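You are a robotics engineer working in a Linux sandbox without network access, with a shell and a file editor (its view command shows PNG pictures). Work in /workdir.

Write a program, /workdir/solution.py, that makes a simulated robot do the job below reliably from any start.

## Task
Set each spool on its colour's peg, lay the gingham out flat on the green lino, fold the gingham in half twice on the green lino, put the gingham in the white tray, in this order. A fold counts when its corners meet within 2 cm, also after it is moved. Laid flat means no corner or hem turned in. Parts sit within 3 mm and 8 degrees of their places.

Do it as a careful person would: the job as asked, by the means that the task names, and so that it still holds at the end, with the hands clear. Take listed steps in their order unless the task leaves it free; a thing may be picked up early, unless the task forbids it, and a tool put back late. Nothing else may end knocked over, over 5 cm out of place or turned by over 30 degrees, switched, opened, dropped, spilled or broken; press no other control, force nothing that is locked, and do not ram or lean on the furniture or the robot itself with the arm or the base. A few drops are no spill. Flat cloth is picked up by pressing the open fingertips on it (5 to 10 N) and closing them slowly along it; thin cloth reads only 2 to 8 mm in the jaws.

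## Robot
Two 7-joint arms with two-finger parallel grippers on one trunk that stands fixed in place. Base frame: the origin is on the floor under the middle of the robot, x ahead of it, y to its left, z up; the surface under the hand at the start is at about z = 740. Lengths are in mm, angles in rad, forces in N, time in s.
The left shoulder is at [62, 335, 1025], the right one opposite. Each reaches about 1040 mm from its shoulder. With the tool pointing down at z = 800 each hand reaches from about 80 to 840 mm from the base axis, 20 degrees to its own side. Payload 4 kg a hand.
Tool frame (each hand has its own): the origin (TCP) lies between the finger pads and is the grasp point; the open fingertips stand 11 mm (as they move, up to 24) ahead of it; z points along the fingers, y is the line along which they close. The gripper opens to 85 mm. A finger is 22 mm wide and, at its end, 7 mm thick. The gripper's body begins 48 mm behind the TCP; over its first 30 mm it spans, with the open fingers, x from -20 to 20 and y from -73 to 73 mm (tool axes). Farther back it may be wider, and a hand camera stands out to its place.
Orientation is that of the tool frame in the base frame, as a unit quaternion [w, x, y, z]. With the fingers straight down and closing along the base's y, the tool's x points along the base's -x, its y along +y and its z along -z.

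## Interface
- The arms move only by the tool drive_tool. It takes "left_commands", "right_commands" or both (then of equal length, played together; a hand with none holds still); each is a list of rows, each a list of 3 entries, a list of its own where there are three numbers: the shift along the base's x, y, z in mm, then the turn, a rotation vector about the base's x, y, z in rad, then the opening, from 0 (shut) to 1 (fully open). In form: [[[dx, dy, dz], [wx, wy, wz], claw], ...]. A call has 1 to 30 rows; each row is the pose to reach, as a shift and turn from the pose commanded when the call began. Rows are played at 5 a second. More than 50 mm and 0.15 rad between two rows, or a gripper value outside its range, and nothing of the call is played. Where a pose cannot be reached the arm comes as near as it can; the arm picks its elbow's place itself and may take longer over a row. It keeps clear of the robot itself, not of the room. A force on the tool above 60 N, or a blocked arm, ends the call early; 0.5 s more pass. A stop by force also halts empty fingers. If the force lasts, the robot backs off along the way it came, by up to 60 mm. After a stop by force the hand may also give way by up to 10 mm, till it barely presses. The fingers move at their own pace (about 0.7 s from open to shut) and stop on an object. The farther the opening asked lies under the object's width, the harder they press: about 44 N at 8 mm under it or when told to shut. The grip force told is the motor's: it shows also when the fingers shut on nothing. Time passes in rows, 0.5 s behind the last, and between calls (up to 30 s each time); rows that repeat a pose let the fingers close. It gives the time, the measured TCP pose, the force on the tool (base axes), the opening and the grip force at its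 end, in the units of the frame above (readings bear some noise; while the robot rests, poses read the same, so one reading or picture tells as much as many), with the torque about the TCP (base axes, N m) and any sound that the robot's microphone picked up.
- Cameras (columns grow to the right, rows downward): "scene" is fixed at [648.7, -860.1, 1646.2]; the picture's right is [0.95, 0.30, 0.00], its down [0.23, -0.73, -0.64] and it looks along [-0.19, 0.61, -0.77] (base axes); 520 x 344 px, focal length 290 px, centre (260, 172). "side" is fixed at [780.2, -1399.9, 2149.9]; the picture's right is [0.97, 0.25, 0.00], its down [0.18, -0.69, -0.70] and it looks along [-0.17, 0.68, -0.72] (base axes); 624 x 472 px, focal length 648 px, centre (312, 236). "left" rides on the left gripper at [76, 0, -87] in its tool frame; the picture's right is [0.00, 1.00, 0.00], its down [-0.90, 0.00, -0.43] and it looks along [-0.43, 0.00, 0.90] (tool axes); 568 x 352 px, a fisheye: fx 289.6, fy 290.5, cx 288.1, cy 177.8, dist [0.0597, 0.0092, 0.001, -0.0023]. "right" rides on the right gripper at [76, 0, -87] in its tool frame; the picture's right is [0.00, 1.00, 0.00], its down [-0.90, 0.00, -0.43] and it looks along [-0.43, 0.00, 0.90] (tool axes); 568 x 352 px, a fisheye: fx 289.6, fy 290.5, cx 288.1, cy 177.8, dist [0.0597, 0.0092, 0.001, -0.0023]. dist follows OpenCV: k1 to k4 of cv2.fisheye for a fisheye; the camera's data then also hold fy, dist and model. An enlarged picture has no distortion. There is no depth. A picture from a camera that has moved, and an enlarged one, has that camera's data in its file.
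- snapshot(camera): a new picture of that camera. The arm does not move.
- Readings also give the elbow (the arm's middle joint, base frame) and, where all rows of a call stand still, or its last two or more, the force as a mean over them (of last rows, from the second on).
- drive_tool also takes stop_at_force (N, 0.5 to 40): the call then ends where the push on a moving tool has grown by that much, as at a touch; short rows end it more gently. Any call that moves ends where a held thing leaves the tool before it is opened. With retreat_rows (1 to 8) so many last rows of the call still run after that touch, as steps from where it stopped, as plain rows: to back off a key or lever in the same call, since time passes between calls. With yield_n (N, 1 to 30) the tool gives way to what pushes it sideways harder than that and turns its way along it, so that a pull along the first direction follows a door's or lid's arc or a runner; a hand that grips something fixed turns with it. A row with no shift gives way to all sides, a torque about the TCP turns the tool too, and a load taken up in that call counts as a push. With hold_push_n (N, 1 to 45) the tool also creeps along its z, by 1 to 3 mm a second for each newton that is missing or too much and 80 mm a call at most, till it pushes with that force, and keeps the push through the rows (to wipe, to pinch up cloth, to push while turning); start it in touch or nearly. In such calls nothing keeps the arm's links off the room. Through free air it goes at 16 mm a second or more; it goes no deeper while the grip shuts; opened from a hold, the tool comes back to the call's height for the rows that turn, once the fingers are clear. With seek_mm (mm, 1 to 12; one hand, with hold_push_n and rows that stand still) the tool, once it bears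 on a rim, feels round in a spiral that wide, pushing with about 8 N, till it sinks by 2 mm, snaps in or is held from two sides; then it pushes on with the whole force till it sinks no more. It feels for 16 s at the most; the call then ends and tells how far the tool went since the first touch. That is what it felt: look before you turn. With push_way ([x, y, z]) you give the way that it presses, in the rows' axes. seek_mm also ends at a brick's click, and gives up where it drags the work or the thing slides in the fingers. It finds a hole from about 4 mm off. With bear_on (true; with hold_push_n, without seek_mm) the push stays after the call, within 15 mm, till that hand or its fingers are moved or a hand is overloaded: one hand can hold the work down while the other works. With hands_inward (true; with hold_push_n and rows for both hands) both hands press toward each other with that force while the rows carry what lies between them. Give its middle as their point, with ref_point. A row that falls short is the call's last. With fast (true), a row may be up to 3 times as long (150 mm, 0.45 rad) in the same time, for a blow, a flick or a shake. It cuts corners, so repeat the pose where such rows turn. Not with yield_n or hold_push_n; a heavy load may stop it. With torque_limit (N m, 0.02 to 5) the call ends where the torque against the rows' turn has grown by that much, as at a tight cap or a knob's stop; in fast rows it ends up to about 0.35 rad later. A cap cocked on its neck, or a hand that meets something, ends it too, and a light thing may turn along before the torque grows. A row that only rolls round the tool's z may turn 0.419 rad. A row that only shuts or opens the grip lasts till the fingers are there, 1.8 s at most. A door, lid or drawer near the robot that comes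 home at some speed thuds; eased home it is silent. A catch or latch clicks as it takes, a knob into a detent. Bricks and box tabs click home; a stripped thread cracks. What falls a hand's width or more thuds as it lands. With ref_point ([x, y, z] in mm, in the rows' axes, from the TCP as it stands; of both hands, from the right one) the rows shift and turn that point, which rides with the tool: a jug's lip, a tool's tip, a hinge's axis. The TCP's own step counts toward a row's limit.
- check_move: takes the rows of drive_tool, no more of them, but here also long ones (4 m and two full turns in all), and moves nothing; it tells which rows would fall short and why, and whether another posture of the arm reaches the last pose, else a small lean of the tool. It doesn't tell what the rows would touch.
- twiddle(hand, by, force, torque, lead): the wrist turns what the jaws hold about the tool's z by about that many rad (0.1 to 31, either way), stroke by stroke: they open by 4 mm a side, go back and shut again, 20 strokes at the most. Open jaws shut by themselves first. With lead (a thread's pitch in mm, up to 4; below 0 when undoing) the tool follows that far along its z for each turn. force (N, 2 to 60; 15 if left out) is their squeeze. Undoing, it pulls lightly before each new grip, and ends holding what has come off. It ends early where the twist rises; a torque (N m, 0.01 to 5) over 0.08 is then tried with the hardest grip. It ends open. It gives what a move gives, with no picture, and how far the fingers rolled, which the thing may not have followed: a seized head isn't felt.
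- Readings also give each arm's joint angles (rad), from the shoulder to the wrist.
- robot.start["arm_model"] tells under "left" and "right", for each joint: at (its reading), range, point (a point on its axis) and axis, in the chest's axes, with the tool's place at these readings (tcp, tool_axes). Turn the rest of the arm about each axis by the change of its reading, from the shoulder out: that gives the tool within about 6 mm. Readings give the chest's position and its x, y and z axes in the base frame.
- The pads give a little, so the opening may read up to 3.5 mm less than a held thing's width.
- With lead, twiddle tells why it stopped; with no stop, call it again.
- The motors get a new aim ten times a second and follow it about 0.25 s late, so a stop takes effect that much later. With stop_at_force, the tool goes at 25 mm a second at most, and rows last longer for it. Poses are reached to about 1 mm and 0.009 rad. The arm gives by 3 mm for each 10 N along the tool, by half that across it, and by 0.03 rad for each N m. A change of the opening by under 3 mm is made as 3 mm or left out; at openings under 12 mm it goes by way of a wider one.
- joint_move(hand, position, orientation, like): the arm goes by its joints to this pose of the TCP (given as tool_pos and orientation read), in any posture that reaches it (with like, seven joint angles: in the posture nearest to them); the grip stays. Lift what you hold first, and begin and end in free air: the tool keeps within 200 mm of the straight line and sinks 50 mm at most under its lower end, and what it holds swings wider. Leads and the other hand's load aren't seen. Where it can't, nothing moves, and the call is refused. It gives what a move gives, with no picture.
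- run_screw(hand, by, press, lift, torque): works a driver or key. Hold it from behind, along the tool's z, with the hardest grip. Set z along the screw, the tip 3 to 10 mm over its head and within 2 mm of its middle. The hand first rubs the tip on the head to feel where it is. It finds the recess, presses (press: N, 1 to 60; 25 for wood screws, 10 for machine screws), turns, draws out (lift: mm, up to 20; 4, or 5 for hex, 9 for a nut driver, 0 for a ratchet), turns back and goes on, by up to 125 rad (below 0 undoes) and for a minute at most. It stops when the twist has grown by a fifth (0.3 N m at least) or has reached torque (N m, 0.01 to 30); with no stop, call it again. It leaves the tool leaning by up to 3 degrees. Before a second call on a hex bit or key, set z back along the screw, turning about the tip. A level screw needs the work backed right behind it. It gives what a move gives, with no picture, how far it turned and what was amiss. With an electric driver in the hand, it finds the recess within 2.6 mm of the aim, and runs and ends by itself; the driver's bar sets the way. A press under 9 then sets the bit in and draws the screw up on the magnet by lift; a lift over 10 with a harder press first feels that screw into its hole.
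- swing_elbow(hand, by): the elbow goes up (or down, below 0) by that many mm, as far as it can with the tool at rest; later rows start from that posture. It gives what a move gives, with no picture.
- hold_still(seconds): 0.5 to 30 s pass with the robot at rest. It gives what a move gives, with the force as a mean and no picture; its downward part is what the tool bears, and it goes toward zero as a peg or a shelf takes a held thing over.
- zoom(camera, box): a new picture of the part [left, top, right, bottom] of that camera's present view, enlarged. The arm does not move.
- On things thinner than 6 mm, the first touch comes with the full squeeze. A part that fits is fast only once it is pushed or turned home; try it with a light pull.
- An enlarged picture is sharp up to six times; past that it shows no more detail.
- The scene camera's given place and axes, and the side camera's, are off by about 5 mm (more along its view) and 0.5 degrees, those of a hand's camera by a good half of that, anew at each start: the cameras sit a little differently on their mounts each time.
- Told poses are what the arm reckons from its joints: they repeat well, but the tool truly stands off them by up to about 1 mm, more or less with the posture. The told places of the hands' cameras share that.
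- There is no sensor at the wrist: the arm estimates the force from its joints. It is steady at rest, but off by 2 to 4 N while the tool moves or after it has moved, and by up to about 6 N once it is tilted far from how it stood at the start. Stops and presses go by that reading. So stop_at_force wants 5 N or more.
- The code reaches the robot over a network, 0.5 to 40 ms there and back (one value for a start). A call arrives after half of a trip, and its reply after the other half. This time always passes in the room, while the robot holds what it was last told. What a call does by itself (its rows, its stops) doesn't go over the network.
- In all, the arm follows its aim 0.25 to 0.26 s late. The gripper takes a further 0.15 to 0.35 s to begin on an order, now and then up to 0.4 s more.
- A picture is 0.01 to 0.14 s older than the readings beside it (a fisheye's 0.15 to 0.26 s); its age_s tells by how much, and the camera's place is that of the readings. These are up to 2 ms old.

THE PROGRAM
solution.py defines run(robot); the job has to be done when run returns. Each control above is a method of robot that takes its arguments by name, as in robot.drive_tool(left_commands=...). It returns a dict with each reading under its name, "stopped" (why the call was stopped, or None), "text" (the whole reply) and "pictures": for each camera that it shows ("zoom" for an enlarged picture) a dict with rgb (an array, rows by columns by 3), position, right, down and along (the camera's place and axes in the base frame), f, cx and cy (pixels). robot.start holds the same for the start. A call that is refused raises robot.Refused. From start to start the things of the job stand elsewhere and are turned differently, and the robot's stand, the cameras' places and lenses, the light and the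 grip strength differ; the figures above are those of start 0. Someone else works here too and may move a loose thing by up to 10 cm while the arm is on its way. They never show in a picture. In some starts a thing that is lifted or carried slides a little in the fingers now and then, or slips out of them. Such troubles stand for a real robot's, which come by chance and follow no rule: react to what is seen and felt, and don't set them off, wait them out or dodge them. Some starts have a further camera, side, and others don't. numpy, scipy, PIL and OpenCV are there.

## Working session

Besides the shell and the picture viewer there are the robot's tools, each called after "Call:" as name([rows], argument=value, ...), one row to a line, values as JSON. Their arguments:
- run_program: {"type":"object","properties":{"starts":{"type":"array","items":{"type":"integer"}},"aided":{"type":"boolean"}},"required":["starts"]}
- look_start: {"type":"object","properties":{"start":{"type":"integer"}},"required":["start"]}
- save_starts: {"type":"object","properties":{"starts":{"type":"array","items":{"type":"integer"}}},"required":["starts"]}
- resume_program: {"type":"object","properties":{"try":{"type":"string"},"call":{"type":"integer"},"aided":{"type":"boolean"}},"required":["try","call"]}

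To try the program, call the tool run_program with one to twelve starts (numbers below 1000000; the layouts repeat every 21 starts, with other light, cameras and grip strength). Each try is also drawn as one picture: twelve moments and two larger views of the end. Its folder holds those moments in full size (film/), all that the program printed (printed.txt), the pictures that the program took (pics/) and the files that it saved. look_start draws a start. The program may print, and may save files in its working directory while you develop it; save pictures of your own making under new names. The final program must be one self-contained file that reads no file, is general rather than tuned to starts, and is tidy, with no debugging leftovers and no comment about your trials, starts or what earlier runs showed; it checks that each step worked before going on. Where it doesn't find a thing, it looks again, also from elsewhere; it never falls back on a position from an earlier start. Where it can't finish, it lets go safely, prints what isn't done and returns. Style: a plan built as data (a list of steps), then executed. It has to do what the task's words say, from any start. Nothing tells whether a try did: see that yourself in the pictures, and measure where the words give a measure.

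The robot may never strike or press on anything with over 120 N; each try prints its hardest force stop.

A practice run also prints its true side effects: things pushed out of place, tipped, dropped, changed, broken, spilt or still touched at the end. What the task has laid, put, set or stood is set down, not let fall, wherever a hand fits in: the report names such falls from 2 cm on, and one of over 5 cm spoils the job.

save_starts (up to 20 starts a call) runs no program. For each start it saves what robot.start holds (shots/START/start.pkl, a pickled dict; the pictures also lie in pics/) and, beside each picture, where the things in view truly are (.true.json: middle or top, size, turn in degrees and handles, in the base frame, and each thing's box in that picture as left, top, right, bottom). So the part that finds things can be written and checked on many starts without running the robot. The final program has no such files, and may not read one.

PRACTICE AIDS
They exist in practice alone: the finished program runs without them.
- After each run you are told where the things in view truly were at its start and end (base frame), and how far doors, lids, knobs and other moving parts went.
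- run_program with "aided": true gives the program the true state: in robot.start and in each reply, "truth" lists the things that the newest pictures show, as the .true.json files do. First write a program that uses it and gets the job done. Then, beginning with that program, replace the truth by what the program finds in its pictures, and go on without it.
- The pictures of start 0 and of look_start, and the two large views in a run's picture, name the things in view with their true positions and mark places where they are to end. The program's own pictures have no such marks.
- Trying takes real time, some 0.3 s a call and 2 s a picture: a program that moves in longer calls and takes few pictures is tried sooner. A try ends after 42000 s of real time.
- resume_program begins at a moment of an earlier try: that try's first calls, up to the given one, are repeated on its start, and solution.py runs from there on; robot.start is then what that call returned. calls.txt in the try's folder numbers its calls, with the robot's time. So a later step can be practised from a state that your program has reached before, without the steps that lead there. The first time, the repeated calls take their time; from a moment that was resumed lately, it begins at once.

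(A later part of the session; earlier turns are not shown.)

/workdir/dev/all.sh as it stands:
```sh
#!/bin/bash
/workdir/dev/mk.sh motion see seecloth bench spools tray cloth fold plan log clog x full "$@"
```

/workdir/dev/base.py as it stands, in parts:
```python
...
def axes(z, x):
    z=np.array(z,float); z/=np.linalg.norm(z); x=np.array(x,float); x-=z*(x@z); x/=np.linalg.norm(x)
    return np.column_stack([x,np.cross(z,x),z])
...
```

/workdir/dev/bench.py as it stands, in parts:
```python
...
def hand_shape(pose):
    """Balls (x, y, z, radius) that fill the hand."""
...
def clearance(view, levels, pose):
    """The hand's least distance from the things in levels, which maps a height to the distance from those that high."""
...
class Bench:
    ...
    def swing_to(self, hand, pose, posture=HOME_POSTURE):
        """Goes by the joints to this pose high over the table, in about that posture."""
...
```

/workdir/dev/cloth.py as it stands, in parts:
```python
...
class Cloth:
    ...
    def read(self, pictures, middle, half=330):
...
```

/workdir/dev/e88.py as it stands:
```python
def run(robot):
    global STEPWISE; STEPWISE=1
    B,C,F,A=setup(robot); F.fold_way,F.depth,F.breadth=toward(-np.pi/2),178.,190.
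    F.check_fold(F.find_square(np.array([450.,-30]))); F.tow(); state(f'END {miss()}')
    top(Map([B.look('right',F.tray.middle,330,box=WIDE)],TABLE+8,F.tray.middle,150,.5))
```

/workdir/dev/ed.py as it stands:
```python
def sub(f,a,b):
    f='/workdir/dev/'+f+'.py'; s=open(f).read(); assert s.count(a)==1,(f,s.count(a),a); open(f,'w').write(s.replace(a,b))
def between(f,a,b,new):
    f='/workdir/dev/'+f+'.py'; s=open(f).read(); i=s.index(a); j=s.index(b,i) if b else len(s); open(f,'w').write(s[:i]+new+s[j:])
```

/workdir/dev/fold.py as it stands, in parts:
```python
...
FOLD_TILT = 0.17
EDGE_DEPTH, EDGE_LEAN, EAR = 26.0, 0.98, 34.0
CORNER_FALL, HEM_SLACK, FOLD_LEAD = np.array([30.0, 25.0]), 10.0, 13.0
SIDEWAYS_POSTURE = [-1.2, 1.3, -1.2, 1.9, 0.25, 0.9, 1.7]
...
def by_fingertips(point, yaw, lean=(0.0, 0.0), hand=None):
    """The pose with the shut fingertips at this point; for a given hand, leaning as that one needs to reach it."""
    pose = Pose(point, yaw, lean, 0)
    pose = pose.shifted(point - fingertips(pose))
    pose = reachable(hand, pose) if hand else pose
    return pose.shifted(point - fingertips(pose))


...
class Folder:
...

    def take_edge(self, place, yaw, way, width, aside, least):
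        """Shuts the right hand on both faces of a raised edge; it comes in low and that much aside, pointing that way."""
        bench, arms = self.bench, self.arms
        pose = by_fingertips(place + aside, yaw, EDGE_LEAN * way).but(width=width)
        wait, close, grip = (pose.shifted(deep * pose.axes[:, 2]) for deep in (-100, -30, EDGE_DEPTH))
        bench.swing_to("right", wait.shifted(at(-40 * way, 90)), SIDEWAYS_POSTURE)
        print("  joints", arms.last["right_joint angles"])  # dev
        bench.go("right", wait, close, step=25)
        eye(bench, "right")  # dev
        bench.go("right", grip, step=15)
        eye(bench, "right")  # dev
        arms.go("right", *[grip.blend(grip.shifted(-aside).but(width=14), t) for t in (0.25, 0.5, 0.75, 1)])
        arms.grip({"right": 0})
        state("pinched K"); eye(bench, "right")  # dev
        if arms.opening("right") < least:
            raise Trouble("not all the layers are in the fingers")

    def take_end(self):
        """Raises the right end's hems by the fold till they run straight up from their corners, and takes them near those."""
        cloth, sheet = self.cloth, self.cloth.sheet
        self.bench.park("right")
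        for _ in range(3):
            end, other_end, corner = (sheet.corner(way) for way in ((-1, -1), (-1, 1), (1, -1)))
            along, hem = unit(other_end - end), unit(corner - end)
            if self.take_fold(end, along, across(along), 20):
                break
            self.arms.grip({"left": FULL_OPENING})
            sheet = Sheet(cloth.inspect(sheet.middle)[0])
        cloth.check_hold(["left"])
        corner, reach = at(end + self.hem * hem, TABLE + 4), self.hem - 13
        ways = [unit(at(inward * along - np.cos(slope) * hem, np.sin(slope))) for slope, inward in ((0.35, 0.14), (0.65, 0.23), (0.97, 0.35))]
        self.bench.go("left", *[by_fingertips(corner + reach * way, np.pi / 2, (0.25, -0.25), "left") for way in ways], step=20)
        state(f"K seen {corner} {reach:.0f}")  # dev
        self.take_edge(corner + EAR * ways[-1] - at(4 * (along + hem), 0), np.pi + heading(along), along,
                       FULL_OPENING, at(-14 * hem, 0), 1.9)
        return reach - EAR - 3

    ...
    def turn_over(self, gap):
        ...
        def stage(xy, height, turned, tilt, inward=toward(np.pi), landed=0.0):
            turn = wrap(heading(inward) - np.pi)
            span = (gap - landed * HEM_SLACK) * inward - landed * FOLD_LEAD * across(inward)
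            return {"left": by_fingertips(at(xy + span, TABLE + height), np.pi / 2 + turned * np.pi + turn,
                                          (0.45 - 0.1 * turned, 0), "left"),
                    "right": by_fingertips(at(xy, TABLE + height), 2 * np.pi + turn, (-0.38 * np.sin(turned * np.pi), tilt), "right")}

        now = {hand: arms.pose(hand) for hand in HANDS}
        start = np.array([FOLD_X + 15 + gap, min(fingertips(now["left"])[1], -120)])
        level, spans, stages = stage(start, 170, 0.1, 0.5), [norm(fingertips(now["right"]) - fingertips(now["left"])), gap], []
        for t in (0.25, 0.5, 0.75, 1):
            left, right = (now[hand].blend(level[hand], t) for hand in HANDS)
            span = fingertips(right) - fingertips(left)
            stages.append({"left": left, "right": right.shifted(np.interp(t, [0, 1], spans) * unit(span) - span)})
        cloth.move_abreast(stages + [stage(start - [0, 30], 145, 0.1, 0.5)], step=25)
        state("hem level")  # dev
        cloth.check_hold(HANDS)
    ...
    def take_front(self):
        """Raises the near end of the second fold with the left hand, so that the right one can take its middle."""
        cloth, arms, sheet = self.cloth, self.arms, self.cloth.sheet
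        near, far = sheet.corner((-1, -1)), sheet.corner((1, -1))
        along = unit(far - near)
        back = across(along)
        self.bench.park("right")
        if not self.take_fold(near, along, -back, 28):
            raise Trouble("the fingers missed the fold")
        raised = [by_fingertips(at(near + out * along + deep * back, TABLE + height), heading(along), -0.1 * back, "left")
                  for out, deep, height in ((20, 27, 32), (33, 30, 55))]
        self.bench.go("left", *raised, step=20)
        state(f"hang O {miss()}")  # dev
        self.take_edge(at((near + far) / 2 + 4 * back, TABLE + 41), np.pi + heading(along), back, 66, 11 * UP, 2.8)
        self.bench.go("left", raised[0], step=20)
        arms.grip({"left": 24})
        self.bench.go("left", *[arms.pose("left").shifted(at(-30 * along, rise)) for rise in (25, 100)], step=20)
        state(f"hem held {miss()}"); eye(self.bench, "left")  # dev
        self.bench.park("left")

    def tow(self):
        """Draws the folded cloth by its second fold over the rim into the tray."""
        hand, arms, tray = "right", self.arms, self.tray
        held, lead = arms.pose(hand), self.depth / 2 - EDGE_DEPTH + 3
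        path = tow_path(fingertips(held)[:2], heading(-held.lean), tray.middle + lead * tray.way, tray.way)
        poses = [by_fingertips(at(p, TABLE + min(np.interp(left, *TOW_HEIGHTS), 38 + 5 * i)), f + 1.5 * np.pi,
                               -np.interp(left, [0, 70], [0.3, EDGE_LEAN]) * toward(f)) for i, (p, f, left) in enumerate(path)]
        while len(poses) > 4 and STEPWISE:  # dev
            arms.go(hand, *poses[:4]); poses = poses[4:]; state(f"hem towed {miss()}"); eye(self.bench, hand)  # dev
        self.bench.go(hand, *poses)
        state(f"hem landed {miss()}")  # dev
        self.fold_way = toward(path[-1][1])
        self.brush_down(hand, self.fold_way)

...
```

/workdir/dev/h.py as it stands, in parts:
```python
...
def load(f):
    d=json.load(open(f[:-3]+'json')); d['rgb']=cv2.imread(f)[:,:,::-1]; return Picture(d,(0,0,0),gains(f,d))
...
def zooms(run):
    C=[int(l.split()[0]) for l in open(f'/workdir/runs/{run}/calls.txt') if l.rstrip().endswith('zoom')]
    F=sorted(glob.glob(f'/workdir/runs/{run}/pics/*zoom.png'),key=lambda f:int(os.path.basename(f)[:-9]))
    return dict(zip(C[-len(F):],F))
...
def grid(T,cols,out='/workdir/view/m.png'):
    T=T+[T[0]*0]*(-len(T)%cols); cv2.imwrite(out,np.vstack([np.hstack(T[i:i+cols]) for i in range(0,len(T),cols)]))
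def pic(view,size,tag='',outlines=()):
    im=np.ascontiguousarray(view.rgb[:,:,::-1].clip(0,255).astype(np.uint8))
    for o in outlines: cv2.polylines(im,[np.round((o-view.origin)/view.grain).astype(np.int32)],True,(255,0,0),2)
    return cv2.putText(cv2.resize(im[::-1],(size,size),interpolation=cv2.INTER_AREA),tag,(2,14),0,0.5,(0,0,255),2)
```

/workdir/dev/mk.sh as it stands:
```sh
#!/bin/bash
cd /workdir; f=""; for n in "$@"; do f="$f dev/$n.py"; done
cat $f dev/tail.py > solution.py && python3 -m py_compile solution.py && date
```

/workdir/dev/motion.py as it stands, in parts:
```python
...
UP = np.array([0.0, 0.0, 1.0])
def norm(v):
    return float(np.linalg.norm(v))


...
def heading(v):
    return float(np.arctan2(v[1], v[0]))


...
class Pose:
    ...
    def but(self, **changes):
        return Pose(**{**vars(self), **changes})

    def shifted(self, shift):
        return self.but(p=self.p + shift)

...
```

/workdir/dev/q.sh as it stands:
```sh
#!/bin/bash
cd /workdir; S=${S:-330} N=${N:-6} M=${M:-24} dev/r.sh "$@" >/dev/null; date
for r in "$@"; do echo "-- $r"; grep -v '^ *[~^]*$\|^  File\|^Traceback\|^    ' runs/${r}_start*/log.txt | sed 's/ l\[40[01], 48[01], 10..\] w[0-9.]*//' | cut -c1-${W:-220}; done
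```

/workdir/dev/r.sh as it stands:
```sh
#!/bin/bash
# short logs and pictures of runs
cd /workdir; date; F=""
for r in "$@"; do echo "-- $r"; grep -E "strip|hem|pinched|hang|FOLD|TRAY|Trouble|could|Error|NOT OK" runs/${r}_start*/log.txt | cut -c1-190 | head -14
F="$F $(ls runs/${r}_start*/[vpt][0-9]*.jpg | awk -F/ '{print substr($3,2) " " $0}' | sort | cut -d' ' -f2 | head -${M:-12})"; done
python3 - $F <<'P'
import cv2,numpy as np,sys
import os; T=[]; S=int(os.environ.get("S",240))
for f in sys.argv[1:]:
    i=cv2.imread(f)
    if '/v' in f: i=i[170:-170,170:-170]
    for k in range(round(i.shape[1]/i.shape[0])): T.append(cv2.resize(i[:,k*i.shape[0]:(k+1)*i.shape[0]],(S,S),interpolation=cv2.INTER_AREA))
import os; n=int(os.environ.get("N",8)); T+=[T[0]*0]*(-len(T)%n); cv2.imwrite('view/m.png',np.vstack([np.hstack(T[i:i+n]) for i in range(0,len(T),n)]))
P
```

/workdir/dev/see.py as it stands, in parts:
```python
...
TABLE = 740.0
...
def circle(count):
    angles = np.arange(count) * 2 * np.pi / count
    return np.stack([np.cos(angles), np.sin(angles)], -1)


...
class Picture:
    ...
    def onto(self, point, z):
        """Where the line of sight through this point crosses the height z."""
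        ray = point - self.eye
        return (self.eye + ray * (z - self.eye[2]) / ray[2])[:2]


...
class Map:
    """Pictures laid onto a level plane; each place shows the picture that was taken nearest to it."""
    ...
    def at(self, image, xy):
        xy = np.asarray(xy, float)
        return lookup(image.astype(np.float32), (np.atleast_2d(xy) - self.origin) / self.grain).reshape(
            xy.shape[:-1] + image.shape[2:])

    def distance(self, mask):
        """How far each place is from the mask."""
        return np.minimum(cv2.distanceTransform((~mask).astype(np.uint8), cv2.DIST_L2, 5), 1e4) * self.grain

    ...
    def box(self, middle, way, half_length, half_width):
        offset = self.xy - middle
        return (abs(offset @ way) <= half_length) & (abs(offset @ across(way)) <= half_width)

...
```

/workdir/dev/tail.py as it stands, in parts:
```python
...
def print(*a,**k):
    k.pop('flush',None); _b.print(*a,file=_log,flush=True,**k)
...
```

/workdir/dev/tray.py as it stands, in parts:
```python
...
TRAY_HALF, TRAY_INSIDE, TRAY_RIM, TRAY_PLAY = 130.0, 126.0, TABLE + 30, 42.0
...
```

```bash
cd /workdir && dev/q.sh 232 233
```

```text
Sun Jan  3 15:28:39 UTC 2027
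-- 232
[2 t450] hem towed [9, 11, 12, 13, 14, 17] r[402, -160, 806] w3.6 [[530, -35, 741], [519, -42, 746], [519, -31, 744], [532, -42, 746]] 0.23
[4 t452] hem towed [10, 13, 13, 13, 16, 18] r[384, -215, 811] w3.6 [[511, -93, 741], [500, -103, 747], [499, -90, 744], [513, -101, 746]] 0.23
[6 t453] hem towed [8, 12, 13, 14, 15, 17] r[399, -274, 812] w3.6 [[500, -131, 741], [492, -142, 747], [488, -129, 744], [503, -137, 746]] 0.23
[8 t454] hem towed [9, 12, 12, 14, 15, 17] r[425, -330, 814] w3.6 [[497, -168, 741], [491, -181, 746], [485, -169, 744], [501, -174, 746]] 0.23
[10 t456] hem towed [8, 12, 13, 14, 15, 16] r[453, -384, 849] w3.6 [[507, -229, 741], [503, -241, 749], [495, -231, 744], [511, -232, 747]] 0.21
[12 t457] hem towed [6, 10, 14, 16, 20, 21] r[477, -439, 854] w3.6 [[530, -303, 746], [528, -316, 750], [514, -301, 748], [533, -307, 750]] 0.19
[14 t459] hem towed [7, 13, 16, 16, 21, 21] r[495, -487, 797] w3.6 [[533, -314, 746], [531, -329, 750], [517, -313, 748], [537, -318, 750]] 0.24
[16 t460] hem landed [6, 13, 16, 17, 20, 21] r[499, -502, 778] w3.6 [[535, -326, 746], [533, -342, 750], [519, -326, 748], [538, -330, 750]] 0.25
[18 t464] END [6, 14, 16, 17, 20, 23] r[509, -535, 838] w23.6 [[535, -330, 746], [534, -346, 750], [519, -329, 748], [539, -333, 750]] 0.26
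-- 233
[2 t450] hem towed [10, 11, 12, 13, 14, 17] r[403, -160, 806] w3.6 [[530, -34, 741], [519, -42, 746], [519, -31, 744], [532, -42, 746]] 0.23
[4 t452] hem towed [9, 12, 12, 13, 15, 17] r[383, -215, 812] w3.6 [[510, -94, 741], [499, -102, 747], [499, -90, 744], [512, -101, 746]] 0.23
[6 t453] hem towed [9, 11, 12, 12, 15, 16] r[399, -275, 811] w3.6 [[501, -132, 741], [492, -142, 747], [490, -131, 744], [504, -139, 746]] 0.23
[8 t454] hem towed [9, 12, 12, 13, 14, 17] r[425, -330, 812] w3.6 [[497, -167, 741], [491, -179, 746], [485, -168, 744], [501, -173, 746]] 0.23
[10 t456] hem towed [8, 13, 13, 13, 15, 17] r[453, -384, 813] w3.6 [[502, -207, 742], [497, -220, 747], [490, -210, 744], [507, -212, 746]] 0.23
[12 t457] hem towed [5, 12, 13, 17, 20, 20] r[477, -439, 815] w3.6 [[527, -284, 764], [524, -294, 757], [514, -289, 773], [531, -286, 763]] 0.2
[14 t459] hem towed [8, 14, 14, 17, 19, 21] r[495, -487, 804] w3.6 [[534, -317, 746], [533, -334, 750], [520, -318, 749], [539, -321, 750]] 0.24
[16 t460] hem landed [8, 14, 14, 17, 19, 21] r[500, -501, 778] w3.6 [[535, -325, 746], [535, -342, 750], [521, -327, 749], [540, -329, 750]] 0.25
[18 t464] END [8, 14, 15, 18, 19, 21] r[509, -535, 837] w23.6 [[536, -328, 746], [536, -346, 750], [522, -330, 749], [541, -332, 750]] 0.26
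```

```bash
cd /workdir && python3 - <<'E'
exec(open('dev/ed.py').read())
between('fold','    def take_edge(','        print("  joints"','''    def take_edge(self, place, yaw, lean, width, aside, least):
        """Shuts the right hand on both faces of a raised edge; it comes in low and that much aside."""
        bench, arms = self.bench, self.arms
        pose = by_fingertips(place + aside, yaw, lean).but(width=width)
        wait, close, grip = (pose.shifted(deep * pose.axes[:, 2] + rise * UP) for deep, rise in ((-90, 25), (-28, 3), (EDGE_DEPTH, 0)))
        bench.swing_to("right", wait.shifted(at(-40 * lean, 75)), SIDEWAYS_POSTURE)
''')
sub('fold','''np.pi + heading(along), along,
''','''np.pi + heading(along), 0.98 * along,
''')
sub('fold','EDGE_DEPTH, EDGE_LEAN, EAR = 26.0, 0.98, 34.0','EDGE_DEPTH, TOW_LEAN, EAR = 26.0, 1.18, 34.0')
sub('fold','[0.3, EDGE_LEAN]','[0.3, TOW_LEAN]')
sub('fold','((20, 27, 32), (33, 30, 55))','((20, 25, 32), (34, 25, 63))')
sub('fold','''at((near + far) / 2 + 4 * back, TABLE + 41), np.pi + heading(along), back, 66, 11 * UP, 2.8)''','''at((near + far) / 2 + 4 * back, TABLE + 48), np.pi + heading(along), TOW_LEAN * back, 62, 8 * UP, 2.8)''')
E
cat > dev/t2.py <<'E'
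exec(open('/workdir/dev/h.py').read())
v=Map([],TABLE,(540,-85),np.array([400,640]),2.0)
for gap in (70,90,110,130):
    lv={TRAY_RIM+1:v.distance(v.box(np.array([430,-100-gap-130]),np.array([0,-1.]),130,130))}
    p=by_fingertips(at((430,-96),TABLE+56),np.pi,1.18*np.array([0,1.])).but(width=62)
    P=[p.shifted(d*p.axes[:,2]+np.interp(d,[-90,-28,26],[25,3,0])*UP) for d in np.arange(-90,27,4)]
    print(gap,round(min(clearance(v,lv,q) for q in P)),round((hand_shape(P[-1])@[0,0,1,-1]).min()-TABLE))
E
python3 dev/t2.py; dev/all.sh e88
```

```text
70 -18 7
90 -5 7
110 15 7
130 35 7
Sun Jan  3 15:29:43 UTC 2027
```

```bash
cd /workdir && python3 - <<'E'
exec(open('dev/ed.py').read())
sub('fold','[1], -120)])','[1], -88)])')
E
dev/all.sh e88
```

```text
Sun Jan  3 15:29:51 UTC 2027
```

Call:
resume_program(try="229_start8", call=208, aided=true)

```text
start 8: the program ran to its end; ended at 433 s after 24 calls; force stops 0; side effects: none; picture: runs/234_start8/film.png
truly, at the start (base frame, mm): red linen spool middle [493.0, 207.0, 769.0], turned -90.0 degrees; green linen spool middle [641.0, 231.0, 769.0], turned -14.0 degrees; blue linen spool middle [373.0, 207.0, 769.0], turned -90.0 degrees; yellow linen spool middle [433.0, 207.0, 769.0], turned -90.0 degrees; black linen spool middle [553.0, 207.0, 769.0], turned -90.0 degrees; gingham middle [778.0, 235.0, 759.0], its own corners [[781.0, 200.0, 742.0], [794.0, 108.0, 756.0], [798.0, 100.0, 763.0], [672.0, 289.0, 741.0]], 27% lying open; green lino top [590.0, -85.0, 740.0], turned -90.0 degrees; fabric tray top [476.0, -430.0, 744.0], turned -73.0 degrees; thread stand middle [493.0, 295.0, 772.0], turned -90.0 degrees; thread board middle [493.0, 255.0, 744.0], turned -90.0 degrees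; white tray middle [476.0, -430.0, 755.0], turned -73.0 degrees; yellow painting t-shirt middle [766.0, -410.0, 775.0], its own corners (two of the hem, then the upper outer ends) [[847.0, -415.0, 742.0], [771.0, -433.0, 741.0], [750.0, -312.0, 741.0], [827.0, -483.0, 743.0]], the middle of its top edge [674.0, -357.0, 742.0], 17% lying open
truly, at the end (base frame, mm): red linen spool middle [493.0, 207.0, 769.0], turned -90.0 degrees; green linen spool middle [672.0, 236.0, 754.0], turned -90.0 degrees; blue linen spool middle [373.0, 207.0, 769.0], turned -90.0 degrees; yellow linen spool middle [433.0, 207.0, 769.0], turned -90.0 degrees; black linen spool middle [553.0, 207.0, 769.0], turned -90.0 degrees; gingham middle [448.0, -29.0, 745.0], its own corners [[540.0, 55.0, 742.0], [537.0, 47.0, 746.0], [531.0, 52.0, 744.0], [545.0, 49.0, 745.0]], 26% lying open; green lino top [590.0, -85.0, 740.0], turned -90.0 degrees; fabric tray top [477.0, -434.0, 744.0], turned -73.0 degrees; white tray middle [477.0, -434.0, 755.0], turned -73.0 degrees; wing nut middle [627.0, -620.0, 751.0], turned -10.0 degrees; black collar middle [595.0, -665.0, 746.0], turned -90.0 degrees; thread stand middle [493.0, 295.0, 772.0], turned -90.0 degrees; yellow painting t-shirt middle [766.0, -410.0, 775.0], its own corners (two of the hem, then the upper outer ends) [[847.0, -415.0, 742.0], [771.0, -433.0, 741.0], [750.0, -312.0, 741.0], [827.0, -483.0, 743.0]], the middle of its top edge [674.0, -357.0, 742.0], 17% lying open; wing nut middle [692.0, -620.0, 751.0], turned 7.0 degrees; black collar middle [660.0, -665.0, 746.0], turned -90.0 degrees; thread board middle [493.0, 255.0, 744.0], turned -90.0 degrees
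```

```bash
cd /workdir && dev/q.sh 234
```

```text
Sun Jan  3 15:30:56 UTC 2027
-- 234
[4 t409] FOLD deeper [6.1 2.6] broader [6.9 3.2] flaw 6.9 miss [8, 8, 8, 9, 10, 14] [[540, 55, 742], [537, 47, 746], [531, 52, 744], [545, 49, 745]] 0.26
[5 t415]   NOT OK {'right': (array([ 380., -135.,  802.]), 2.45, array([0.8, 0.9]), array([401., -76., 899.]), 2.97, [-0.351, 0.902, -1.482, 2.531, -1.023, -1.002, 0.41])} None ['right hand out of reach, approached as fa
[5 t415] hem towed [8, 8, 8, 9, 10, 14] r[401, -76, 899] w33.2 [[540, 55, 742], [537, 47, 746], [531, 52, 744], [545, 49, 745]] 0.26
[7 t417]   NOT OK {'right': (array([ 374., -196.,  807.]), 2.65, array([0.6, 1. ]), array([402., -77., 898.]), 2.97, [-0.365, 0.902, -1.484, 2.525, -1.028, -0.984, 0.422])} None ['right hand out of reach, approached as f
[7 t417] hem towed [8, 8, 8, 9, 10, 14] r[402, -77, 898] w0.0 [[540, 55, 742], [537, 47, 746], [531, 52, 744], [545, 49, 745]] 0.26
[9 t417]   NOT OK {'right': (array([ 385., -257.,  807.]), 2.87, array([0.3, 1.1]), array([402., -79., 897.]), 2.96, [-0.379, 0.916, -1.485, 2.531, -1.011, -0.981, 0.419])} None ['right hand out of reach, approached as f
[9 t417] hem towed [8, 8, 8, 9, 10, 14] r[402, -79, 897] w0.0 [[540, 55, 742], [537, 47, 746], [531, 52, 744], [545, 49, 745]] 0.26
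[11 t418]   NOT OK {'right': (array([ 410., -315.,  807.]), 3.09, array([0.1, 1.2]), array([402., -80., 898.]), 2.96, [-0.396, 0.916, -1.489, 2.529, -1.014, -0.965, 0.428])} None ['right hand out of reach, approached as 
[11 t418] hem towed [8, 8, 8, 9, 10, 14] r[402, -80, 898] w0.0 [[540, 55, 742], [537, 47, 746], [531, 52, 744], [545, 49, 745]] 0.26
[13 t419]   NOT OK {'right': (array([ 440., -369.,  807.]), 3.27, array([-0.2,  1.2]), array([404., -90., 894.]), 2.97, [-0.48, 0.944, -1.492, 2.532, -0.99, -0.897, 0.489])} None ['right hand out of reach, approached as 
[13 t419] hem towed [8, 8, 8, 9, 10, 14] r[404, -90, 894] w0.0 [[540, 55, 742], [537, 47, 746], [531, 52, 744], [545, 49, 745]] 0.26
[15 t423] hem towed [8, 8, 8, 9, 10, 14] r[468, -423, 807] w0.0 [[540, 55, 742], [537, 47, 746], [531, 52, 744], [545, 49, 745]] 0.26
[17 t425] hem towed [8, 8, 8, 9, 10, 14] r[489, -473, 798] w0.0 [[540, 55, 742], [537, 47, 746], [531, 52, 744], [545, 49, 745]] 0.26
[19 t426] hem landed [8, 8, 8, 9, 10, 14] r[499, -502, 778] w0.0 [[540, 55, 742], [537, 47, 746], [531, 52, 744], [545, 49, 745]] 0.26
[21 t430] END [8, 8, 8, 9, 10, 14] r[510, -536, 838] w24.0 [[540, 55, 742], [537, 47, 746], [531, 52, 744], [545, 49, 745]] 0.26
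```

```bash
cd /workdir && sed -i 's/; F.tow()/; F.take_front(); F.tow()/; s/STEPWISE=1/STEPWISE=0/' dev/e88.py && sed -i 's|self.depth / 2 - EDGE_DEPTH + 3|self.depth / 2 - EDGE_DEPTH - 3|' dev/fold.py && dev/all.sh e88
```

```text
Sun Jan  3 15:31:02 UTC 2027
```

Call:
resume_program(try="229_start8", call=208, aided=true)

```text
start 8: the program ran to its end; ended at 466 s after 32 calls; force stops 0; side effects: none; picture: runs/235_start8/film.png
truly, at the start (base frame, mm): red linen spool middle [493.0, 207.0, 769.0], turned -90.0 degrees; green linen spool middle [641.0, 231.0, 769.0], turned -14.0 degrees; blue linen spool middle [373.0, 207.0, 769.0], turned -90.0 degrees; yellow linen spool middle [433.0, 207.0, 769.0], turned -90.0 degrees; black linen spool middle [553.0, 207.0, 769.0], turned -90.0 degrees; gingham middle [778.0, 235.0, 759.0], its own corners [[781.0, 200.0, 742.0], [794.0, 108.0, 756.0], [798.0, 100.0, 763.0], [672.0, 289.0, 741.0]], 27% lying open; green lino top [590.0, -85.0, 740.0], turned -90.0 degrees; fabric tray top [476.0, -430.0, 744.0], turned -73.0 degrees; thread stand middle [493.0, 295.0, 772.0], turned -90.0 degrees; thread board middle [493.0, 255.0, 744.0], turned -90.0 degrees; white tray middle [476.0, -430.0, 755.0], turned -73.0 degrees; yellow painting t-shirt middle [766.0, -410.0, 775.0], its own corners (two of the hem, then the upper outer ends) [[847.0, -415.0, 742.0], [771.0, -433.0, 741.0], [750.0, -312.0, 741.0], [827.0, -483.0, 743.0]], the middle of its top edge [674.0, -357.0, 742.0], 17% lying open
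truly, at the end (base frame, mm): red linen spool middle [493.0, 207.0, 769.0], turned -90.0 degrees; green linen spool middle [672.0, 236.0, 754.0], turned -90.0 degrees; blue linen spool middle [373.0, 207.0, 769.0], turned -90.0 degrees; yellow linen spool middle [433.0, 207.0, 769.0], turned -90.0 degrees; black linen spool middle [553.0, 207.0, 769.0], turned -90.0 degrees; gingham middle [472.0, -433.0, 748.0], its own corners [[533.0, -324.0, 745.0], [529.0, -331.0, 750.0], [520.0, -324.0, 748.0], [537.0, -326.0, 749.0]], 27% lying open; green lino top [590.0, -85.0, 740.0], turned -90.0 degrees; fabric tray top [476.0, -430.0, 744.0], turned -73.0 degrees; white tray middle [476.0, -430.0, 755.0], turned -73.0 degrees; wing nut middle [627.0, -620.0, 751.0], turned -10.0 degrees; black collar middle [595.0, -665.0, 746.0], turned -90.0 degrees; thread stand middle [493.0, 295.0, 772.0], turned -90.0 degrees; yellow painting t-shirt middle [766.0, -410.0, 775.0], its own corners (two of the hem, then the upper outer ends) [[847.0, -415.0, 742.0], [771.0, -433.0, 741.0], [750.0, -312.0, 741.0], [827.0, -483.0, 743.0]], the middle of its top edge [674.0, -357.0, 742.0], 17% lying open; wing nut middle [692.0, -620.0, 751.0], turned 7.0 degrees; black collar middle [660.0, -665.0, 746.0], turned -90.0 degrees; thread board middle [493.0, 255.0, 744.0], turned -90.0 degrees
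```

```bash
cd /workdir && dev/q.sh 235
```

```text
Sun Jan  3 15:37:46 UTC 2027
-- 235
[4 t409] FOLD deeper [6.1 2.6] broader [6.9 3.2] flaw 6.9 miss [8, 8, 8, 9, 10, 14] [[540, 55, 742], [537, 47, 746], [531, 52, 744], [545, 49, 745]] 0.26
[11 t425] fold taken 20 [8, 9, 10, 10, 11, 15] l[362, -97, 783] w3.2 [[540, 45, 742], [534, 37, 746], [530, 44, 744], [544, 38, 746]] 0.24
[12 t427] hang O [8, 9, 10, 10, 11, 16] l[383, -93, 828] w3.2 [[534, 43, 741], [528, 36, 746], [523, 42, 744], [538, 37, 746]] 0.21
  joints [-0.929, 0.867, -0.607, 1.85, -0.661, 1.176, 0.841]
[19 t440] pinched K l[383, -93, 827] w2.8 r[447, -114, 788] w4.4 [[533, 43, 741], [527, 36, 746], [522, 42, 744], [537, 37, 746]] 0.22
[23 t444] hem held [8, 8, 10, 10, 11, 16] l[340, -92, 897] w24.0 r[447, -114, 788] w4.0 [[533, 43, 742], [527, 36, 746], [522, 42, 744], [537, 37, 745]] 0.24
[27 t459] hem landed [6, 9, 9, 12, 13, 17] r[497, -494, 778] w5.2 [[533, -324, 745], [529, -331, 750], [520, -324, 748], [537, -326, 749]] 0.25
[29 t462] END [6, 9, 9, 12, 13, 17] r[508, -528, 837] w24.0 [[533, -324, 745], [529, -331, 750], [520, -324, 748], [537, -326, 749]] 0.27
```

```bash
cd /workdir; grep -h "FOLD" runs/227_start*/log.txt runs/105_start*/log.txt | sed 's/ l\[.*\] w[0-9.]*//; s/\[\[.*//' | awk '/, 3[0-9][0-9], /' | cut -c1-140 | head -16; echo; grep -h "FOLD" runs/227_start*/log.txt | sed 's/ l\[.*\] w[0-9.]*//; s/\[\[.*//' | awk '!/, 3[0-9][0-9], /' | cut -c1-140
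```

```text
[319 t563] FOLD deeper [3.7 3. ] broader [2. 7.] flaw 7.2 miss [8, 8, 352, 353, 358, 359] 
[262 t432] FOLD deeper [4.  4.5] broader [-0.7  5.1] flaw 5.7 miss [4, 6, 373, 374, 378, 379] 
[368 t696] FOLD deeper [3.2 5.2] broader [-3.8  6. ] flaw 6.7 miss [6, 8, 352, 354, 359, 361] 
[442 t783] FOLD deeper [-0.1  5.1] broader [1.6 5.4] flaw 6.5 miss [9, 10, 370, 373, 376, 378] 
[675 t1240] FOLD deeper [3.5 2.4] broader [0.9 5.8] flaw 3.2 miss [7, 17, 349, 350, 355, 356] 
[435 t810] FOLD deeper [7.4 4.3] broader [2.  6.4] flaw 8.3 miss [5, 11, 370, 370, 377, 378] 
[286 t469] FOLD deeper [4.8 5. ] broader [-0.4  3.6] flaw 7.6 miss [8, 16, 373, 373, 380, 380] 
[513 t776] FOLD deeper [4.3 2.8] broader [1.8 2.9] flaw 3.1 miss [3, 7, 356, 356, 356, 357] 
[287 t484] FOLD deeper [8.9 6.2] broader [2.  4.9] flaw 4.2 miss [5, 5, 356, 356, 357, 357] 
[294 t512] FOLD deeper [6.2 2.6] broader [1.5 5.3] flaw 5.9 miss [6, 8, 354, 356, 358, 360] 
[386 t696] FOLD deeper [0.6 3.9] broader [4.2 8.5] flaw 7.9 miss [7, 9, 372, 373, 378, 379] 
[580 t1079] FOLD deeper [2.4 2. ] broader [0.6 7.4] flaw 6.6 miss [7, 24, 356, 362, 375, 381] 
[294 t478] FOLD deeper [3.4 2.3] broader [-0.2  5.1] flaw 5.0 miss [4, 4, 374, 374, 378, 378] 
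[343 t658] FOLD deeper [ 0.7 -1.3] broader [-4.7  6.3] flaw 9.0 miss [2, 7, 352, 353, 358, 358] 
[494 t943] FOLD deeper [-0. -3.] broader [-0.7  4.9] flaw 8.0 miss [5, 8, 353, 356, 358, 360] 
[653 t1300] FOLD deeper [2.7 4.4] broader [-4.2  8.4] flaw 8.7 miss [2, 11, 351, 353, 357, 359] 

[352 t632] FOLD deeper [0.6 2.6] broader [4.  4.2] flaw 8.3 miss [6, 8, 10, 17, 18, 21] 
[358 t638] FOLD deeper [0.8 2.8] broader [4.7 4.5] flaw 8.4 miss [6, 8, 10, 17, 18, 21] 
[371 t659] FOLD deeper [-3.9  4.4] broader [-15.1   4.4] flaw 6.0 miss [6, 8, 10, 16, 19, 20] 
[386 t684] FOLD deeper [-2.5 17.1] broader [-12.2   1.9] flaw 8.1 miss [5, 11, 14, 21, 23, 34] 
[295 t503] FOLD deeper [-7.3  3.7] broader [5.  7.2] flaw 6.6 miss [4, 5, 5, 8, 9, 12] 
[301 t510] FOLD deeper [-7.1  3.8] broader [4.7 7.3] flaw 6.5 miss [4, 5, 5, 8, 9, 12] 
[316 t535] FOLD deeper [ 0.5 10.3] broader [-5.8 16.5] flaw 12.1 miss [3, 10, 13, 17, 19, 21] 
[401 t768] FOLD deeper [ 2.1 10.6] broader [ 7.8 -3. ] flaw 7.7 miss [8, 8, 16, 21, 23, 28] 
[407 t776] FOLD deeper [ 2.1 11. ] broader [ 8.2 -3.4] flaw 7.7 miss [8, 8, 16, 21, 23, 28] 
[422 t801] FOLD deeper [ 2.3 22.6] broader [-0.2 -6.8] flaw 8.6 miss [10, 12, 20, 34, 41, 51] 
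[708 t1310] FOLD deeper [-4.8  8.7] broader [6.8 4. ] flaw 6.4 miss [5, 8, 9, 9, 10, 10] 
[714 t1318] FOLD deeper [-4.7  8.5] broader [6.8 4.1] flaw 6.7 miss [5, 8, 9, 9, 10, 10] 
[729 t1343] FOLD deeper [4.3 7.9] broader [-2.7  8.7] flaw 13.1 miss [9, 10, 10, 16, 17, 24] 
[468 t878] FOLD deeper [7.2 2.6] broader [2.2 8.6] flaw 11.1 miss [4, 5, 9, 26, 28, 30] 
[474 t886] FOLD deeper [6.9 2.5] broader [2.6 7.9] flaw 10.9 miss [4, 5, 9, 26, 28, 30] 
[487 t906] FOLD deeper [3.7 0.5] broader [-11.7  14.1] flaw 10.3 miss [4, 6, 10, 24, 27, 29] 
[500 t926] FOLD deeper [5.5 1.8] broader [-8.  12.9] flaw 8.2 miss [4, 7, 11, 28, 32, 33] 
[515 t950] FOLD deeper [2.4 5.8] broader [-7.5 16.3] flaw 11.0 miss [5, 7, 12, 35, 39, 43] 
[319 t537] FOLD deeper [-0.3  0.8] broader [2.3 1. ] flaw 4.9 miss [6, 13, 16, 16, 26, 26] 
[325 t546] FOLD deeper [-1.2  0.7] broader [2.3 1. ] flaw 4.9 miss [6, 13, 16, 16, 26, 26] 
[338 t566] FOLD deeper [3.4 9.5] broader [-1.7  3.3] flaw 6.3 miss [7, 14, 25, 26, 31, 32] 
[353 t591] FOLD deeper [11.3 16.1] broader [-0.4  1.6] flaw 9.9 miss [11, 14, 32, 38, 42, 46] 
[546 t847] FOLD deeper [-6.9  3.1] broader [6.9 6.9] flaw 7.0 miss [4, 4, 8, 11, 12, 15] 
[552 t856] FOLD deeper [-6.7  3.2] broader [6.8 7.5] flaw 7.1 miss [4, 4, 8, 11, 12, 15] 
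[567 t880] FOLD deeper [ 6.1 22.1] broader [ 3.8 11.7] flaw 15.3 miss [2, 28, 28, 29, 56, 57] 
[320 t555] FOLD deeper [-4.7  1.9] broader [5.5 5.2] flaw 10.2 miss [4, 4, 6, 8, 10, 12] 
[326 t562] FOLD deeper [-5.1  1.8] broader [5.2 5.1] flaw 9.7 miss [4, 4, 6, 8, 10, 12] 
[342 t588] FOLD deeper [-2.5 12.5] broader [-2.3 15.6] flaw 13.1 miss [4, 9, 12, 29, 30, 32] 
[327 t580] FOLD deeper [6.7 0.4] broader [7.  6.5] flaw 14.3 miss [4, 4, 7, 10, 11, 13] 
[333 t587] FOLD deeper [ 6.9 -0.1] broader [6.7 7.1] flaw 14.1 miss [4, 4, 7, 10, 11, 13] 
[349 t613] FOLD deeper [2.  3.2] broader [-1.7  9.3] flaw 7.2 miss [4, 11, 13, 15, 15, 25] 
[419 t764] FOLD deeper [ 8.1 21.4] broader [ 0.7 13.2] flaw 20.9 miss [3, 7, 9, 146, 147, 147] 
[327 t548] FOLD deeper [4.5 1.7] broader [3.9 3.3] flaw 5.4 miss [3, 5, 5, 15, 18, 19] 
[333 t557] FOLD deeper [4.6 1.6] broader [4.2 3. ] flaw 5.4 miss [3, 5, 5, 15, 18, 19] 
[349 t583] FOLD deeper [1.8 4.8] broader [1.3 9.2] flaw 8.2 miss [5, 5, 7, 20, 23, 27] 
```

```bash
cd /workdir && cat > dev/sqs.py <<'E'
exec(open('/workdir/dev/h.py').read())
def squares(pattern):
    for d in sorted(glob.glob('/workdir/runs/'+pattern)):
        run=os.path.basename(d); Z=zooms(run); order=None; last=None
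        for l in open(d+'/log.txt'):
            m=re.match(r'\[(\d+) t\d+\] (FOLD|fold taken 20).*(\[\[\d.*\]\])',l)
            if not m: continue
            T=np.array(eval(m[3]),float); D=np.linalg.norm(T[:,None]-T[None],axis=-1)
            if m[2]!='FOLD':
                if D.max()<300: continue
                o=np.argsort(T[:,1]); lo=o[:2]; bp,tp=sorted(o[2:],key=lambda i:T[i,2])
                bm=[i for i in lo if (i-bp)%2==1][0]; order=[bp,tp,[i for i in lo if i!=bm][0],bm]; continue
            if D.max()>100 or (last is not None and abs(T-last).max()<2): continue
            last=T; yield run[-3:]+'/'+m[1],load(Z[int(m[1])]),T[order],D.max(),l
E
cat > dev/t3.py <<'E'
exec(open('/workdir/dev/sqs.py').read())
I=[]
for tag,p,T,D,l in squares('227_*'):
    v=Map([p],T[0,2]+5,T[0,:2]-40,75,.5); im=pic(v,300,f'{tag} {D:.0f}')
    for t,c in zip(T,((0,0,0),(255,0,0),(0,160,0),(255,0,255))):
        q=(p.onto(t,v.z)-v.origin)*2; cv2.circle(im,(int(q[0]),300-int(q[1])),3,c,-1)
    I.append(im)
grid(I,6)
E
python3 dev/t3.py
```

```text
(no output)
```

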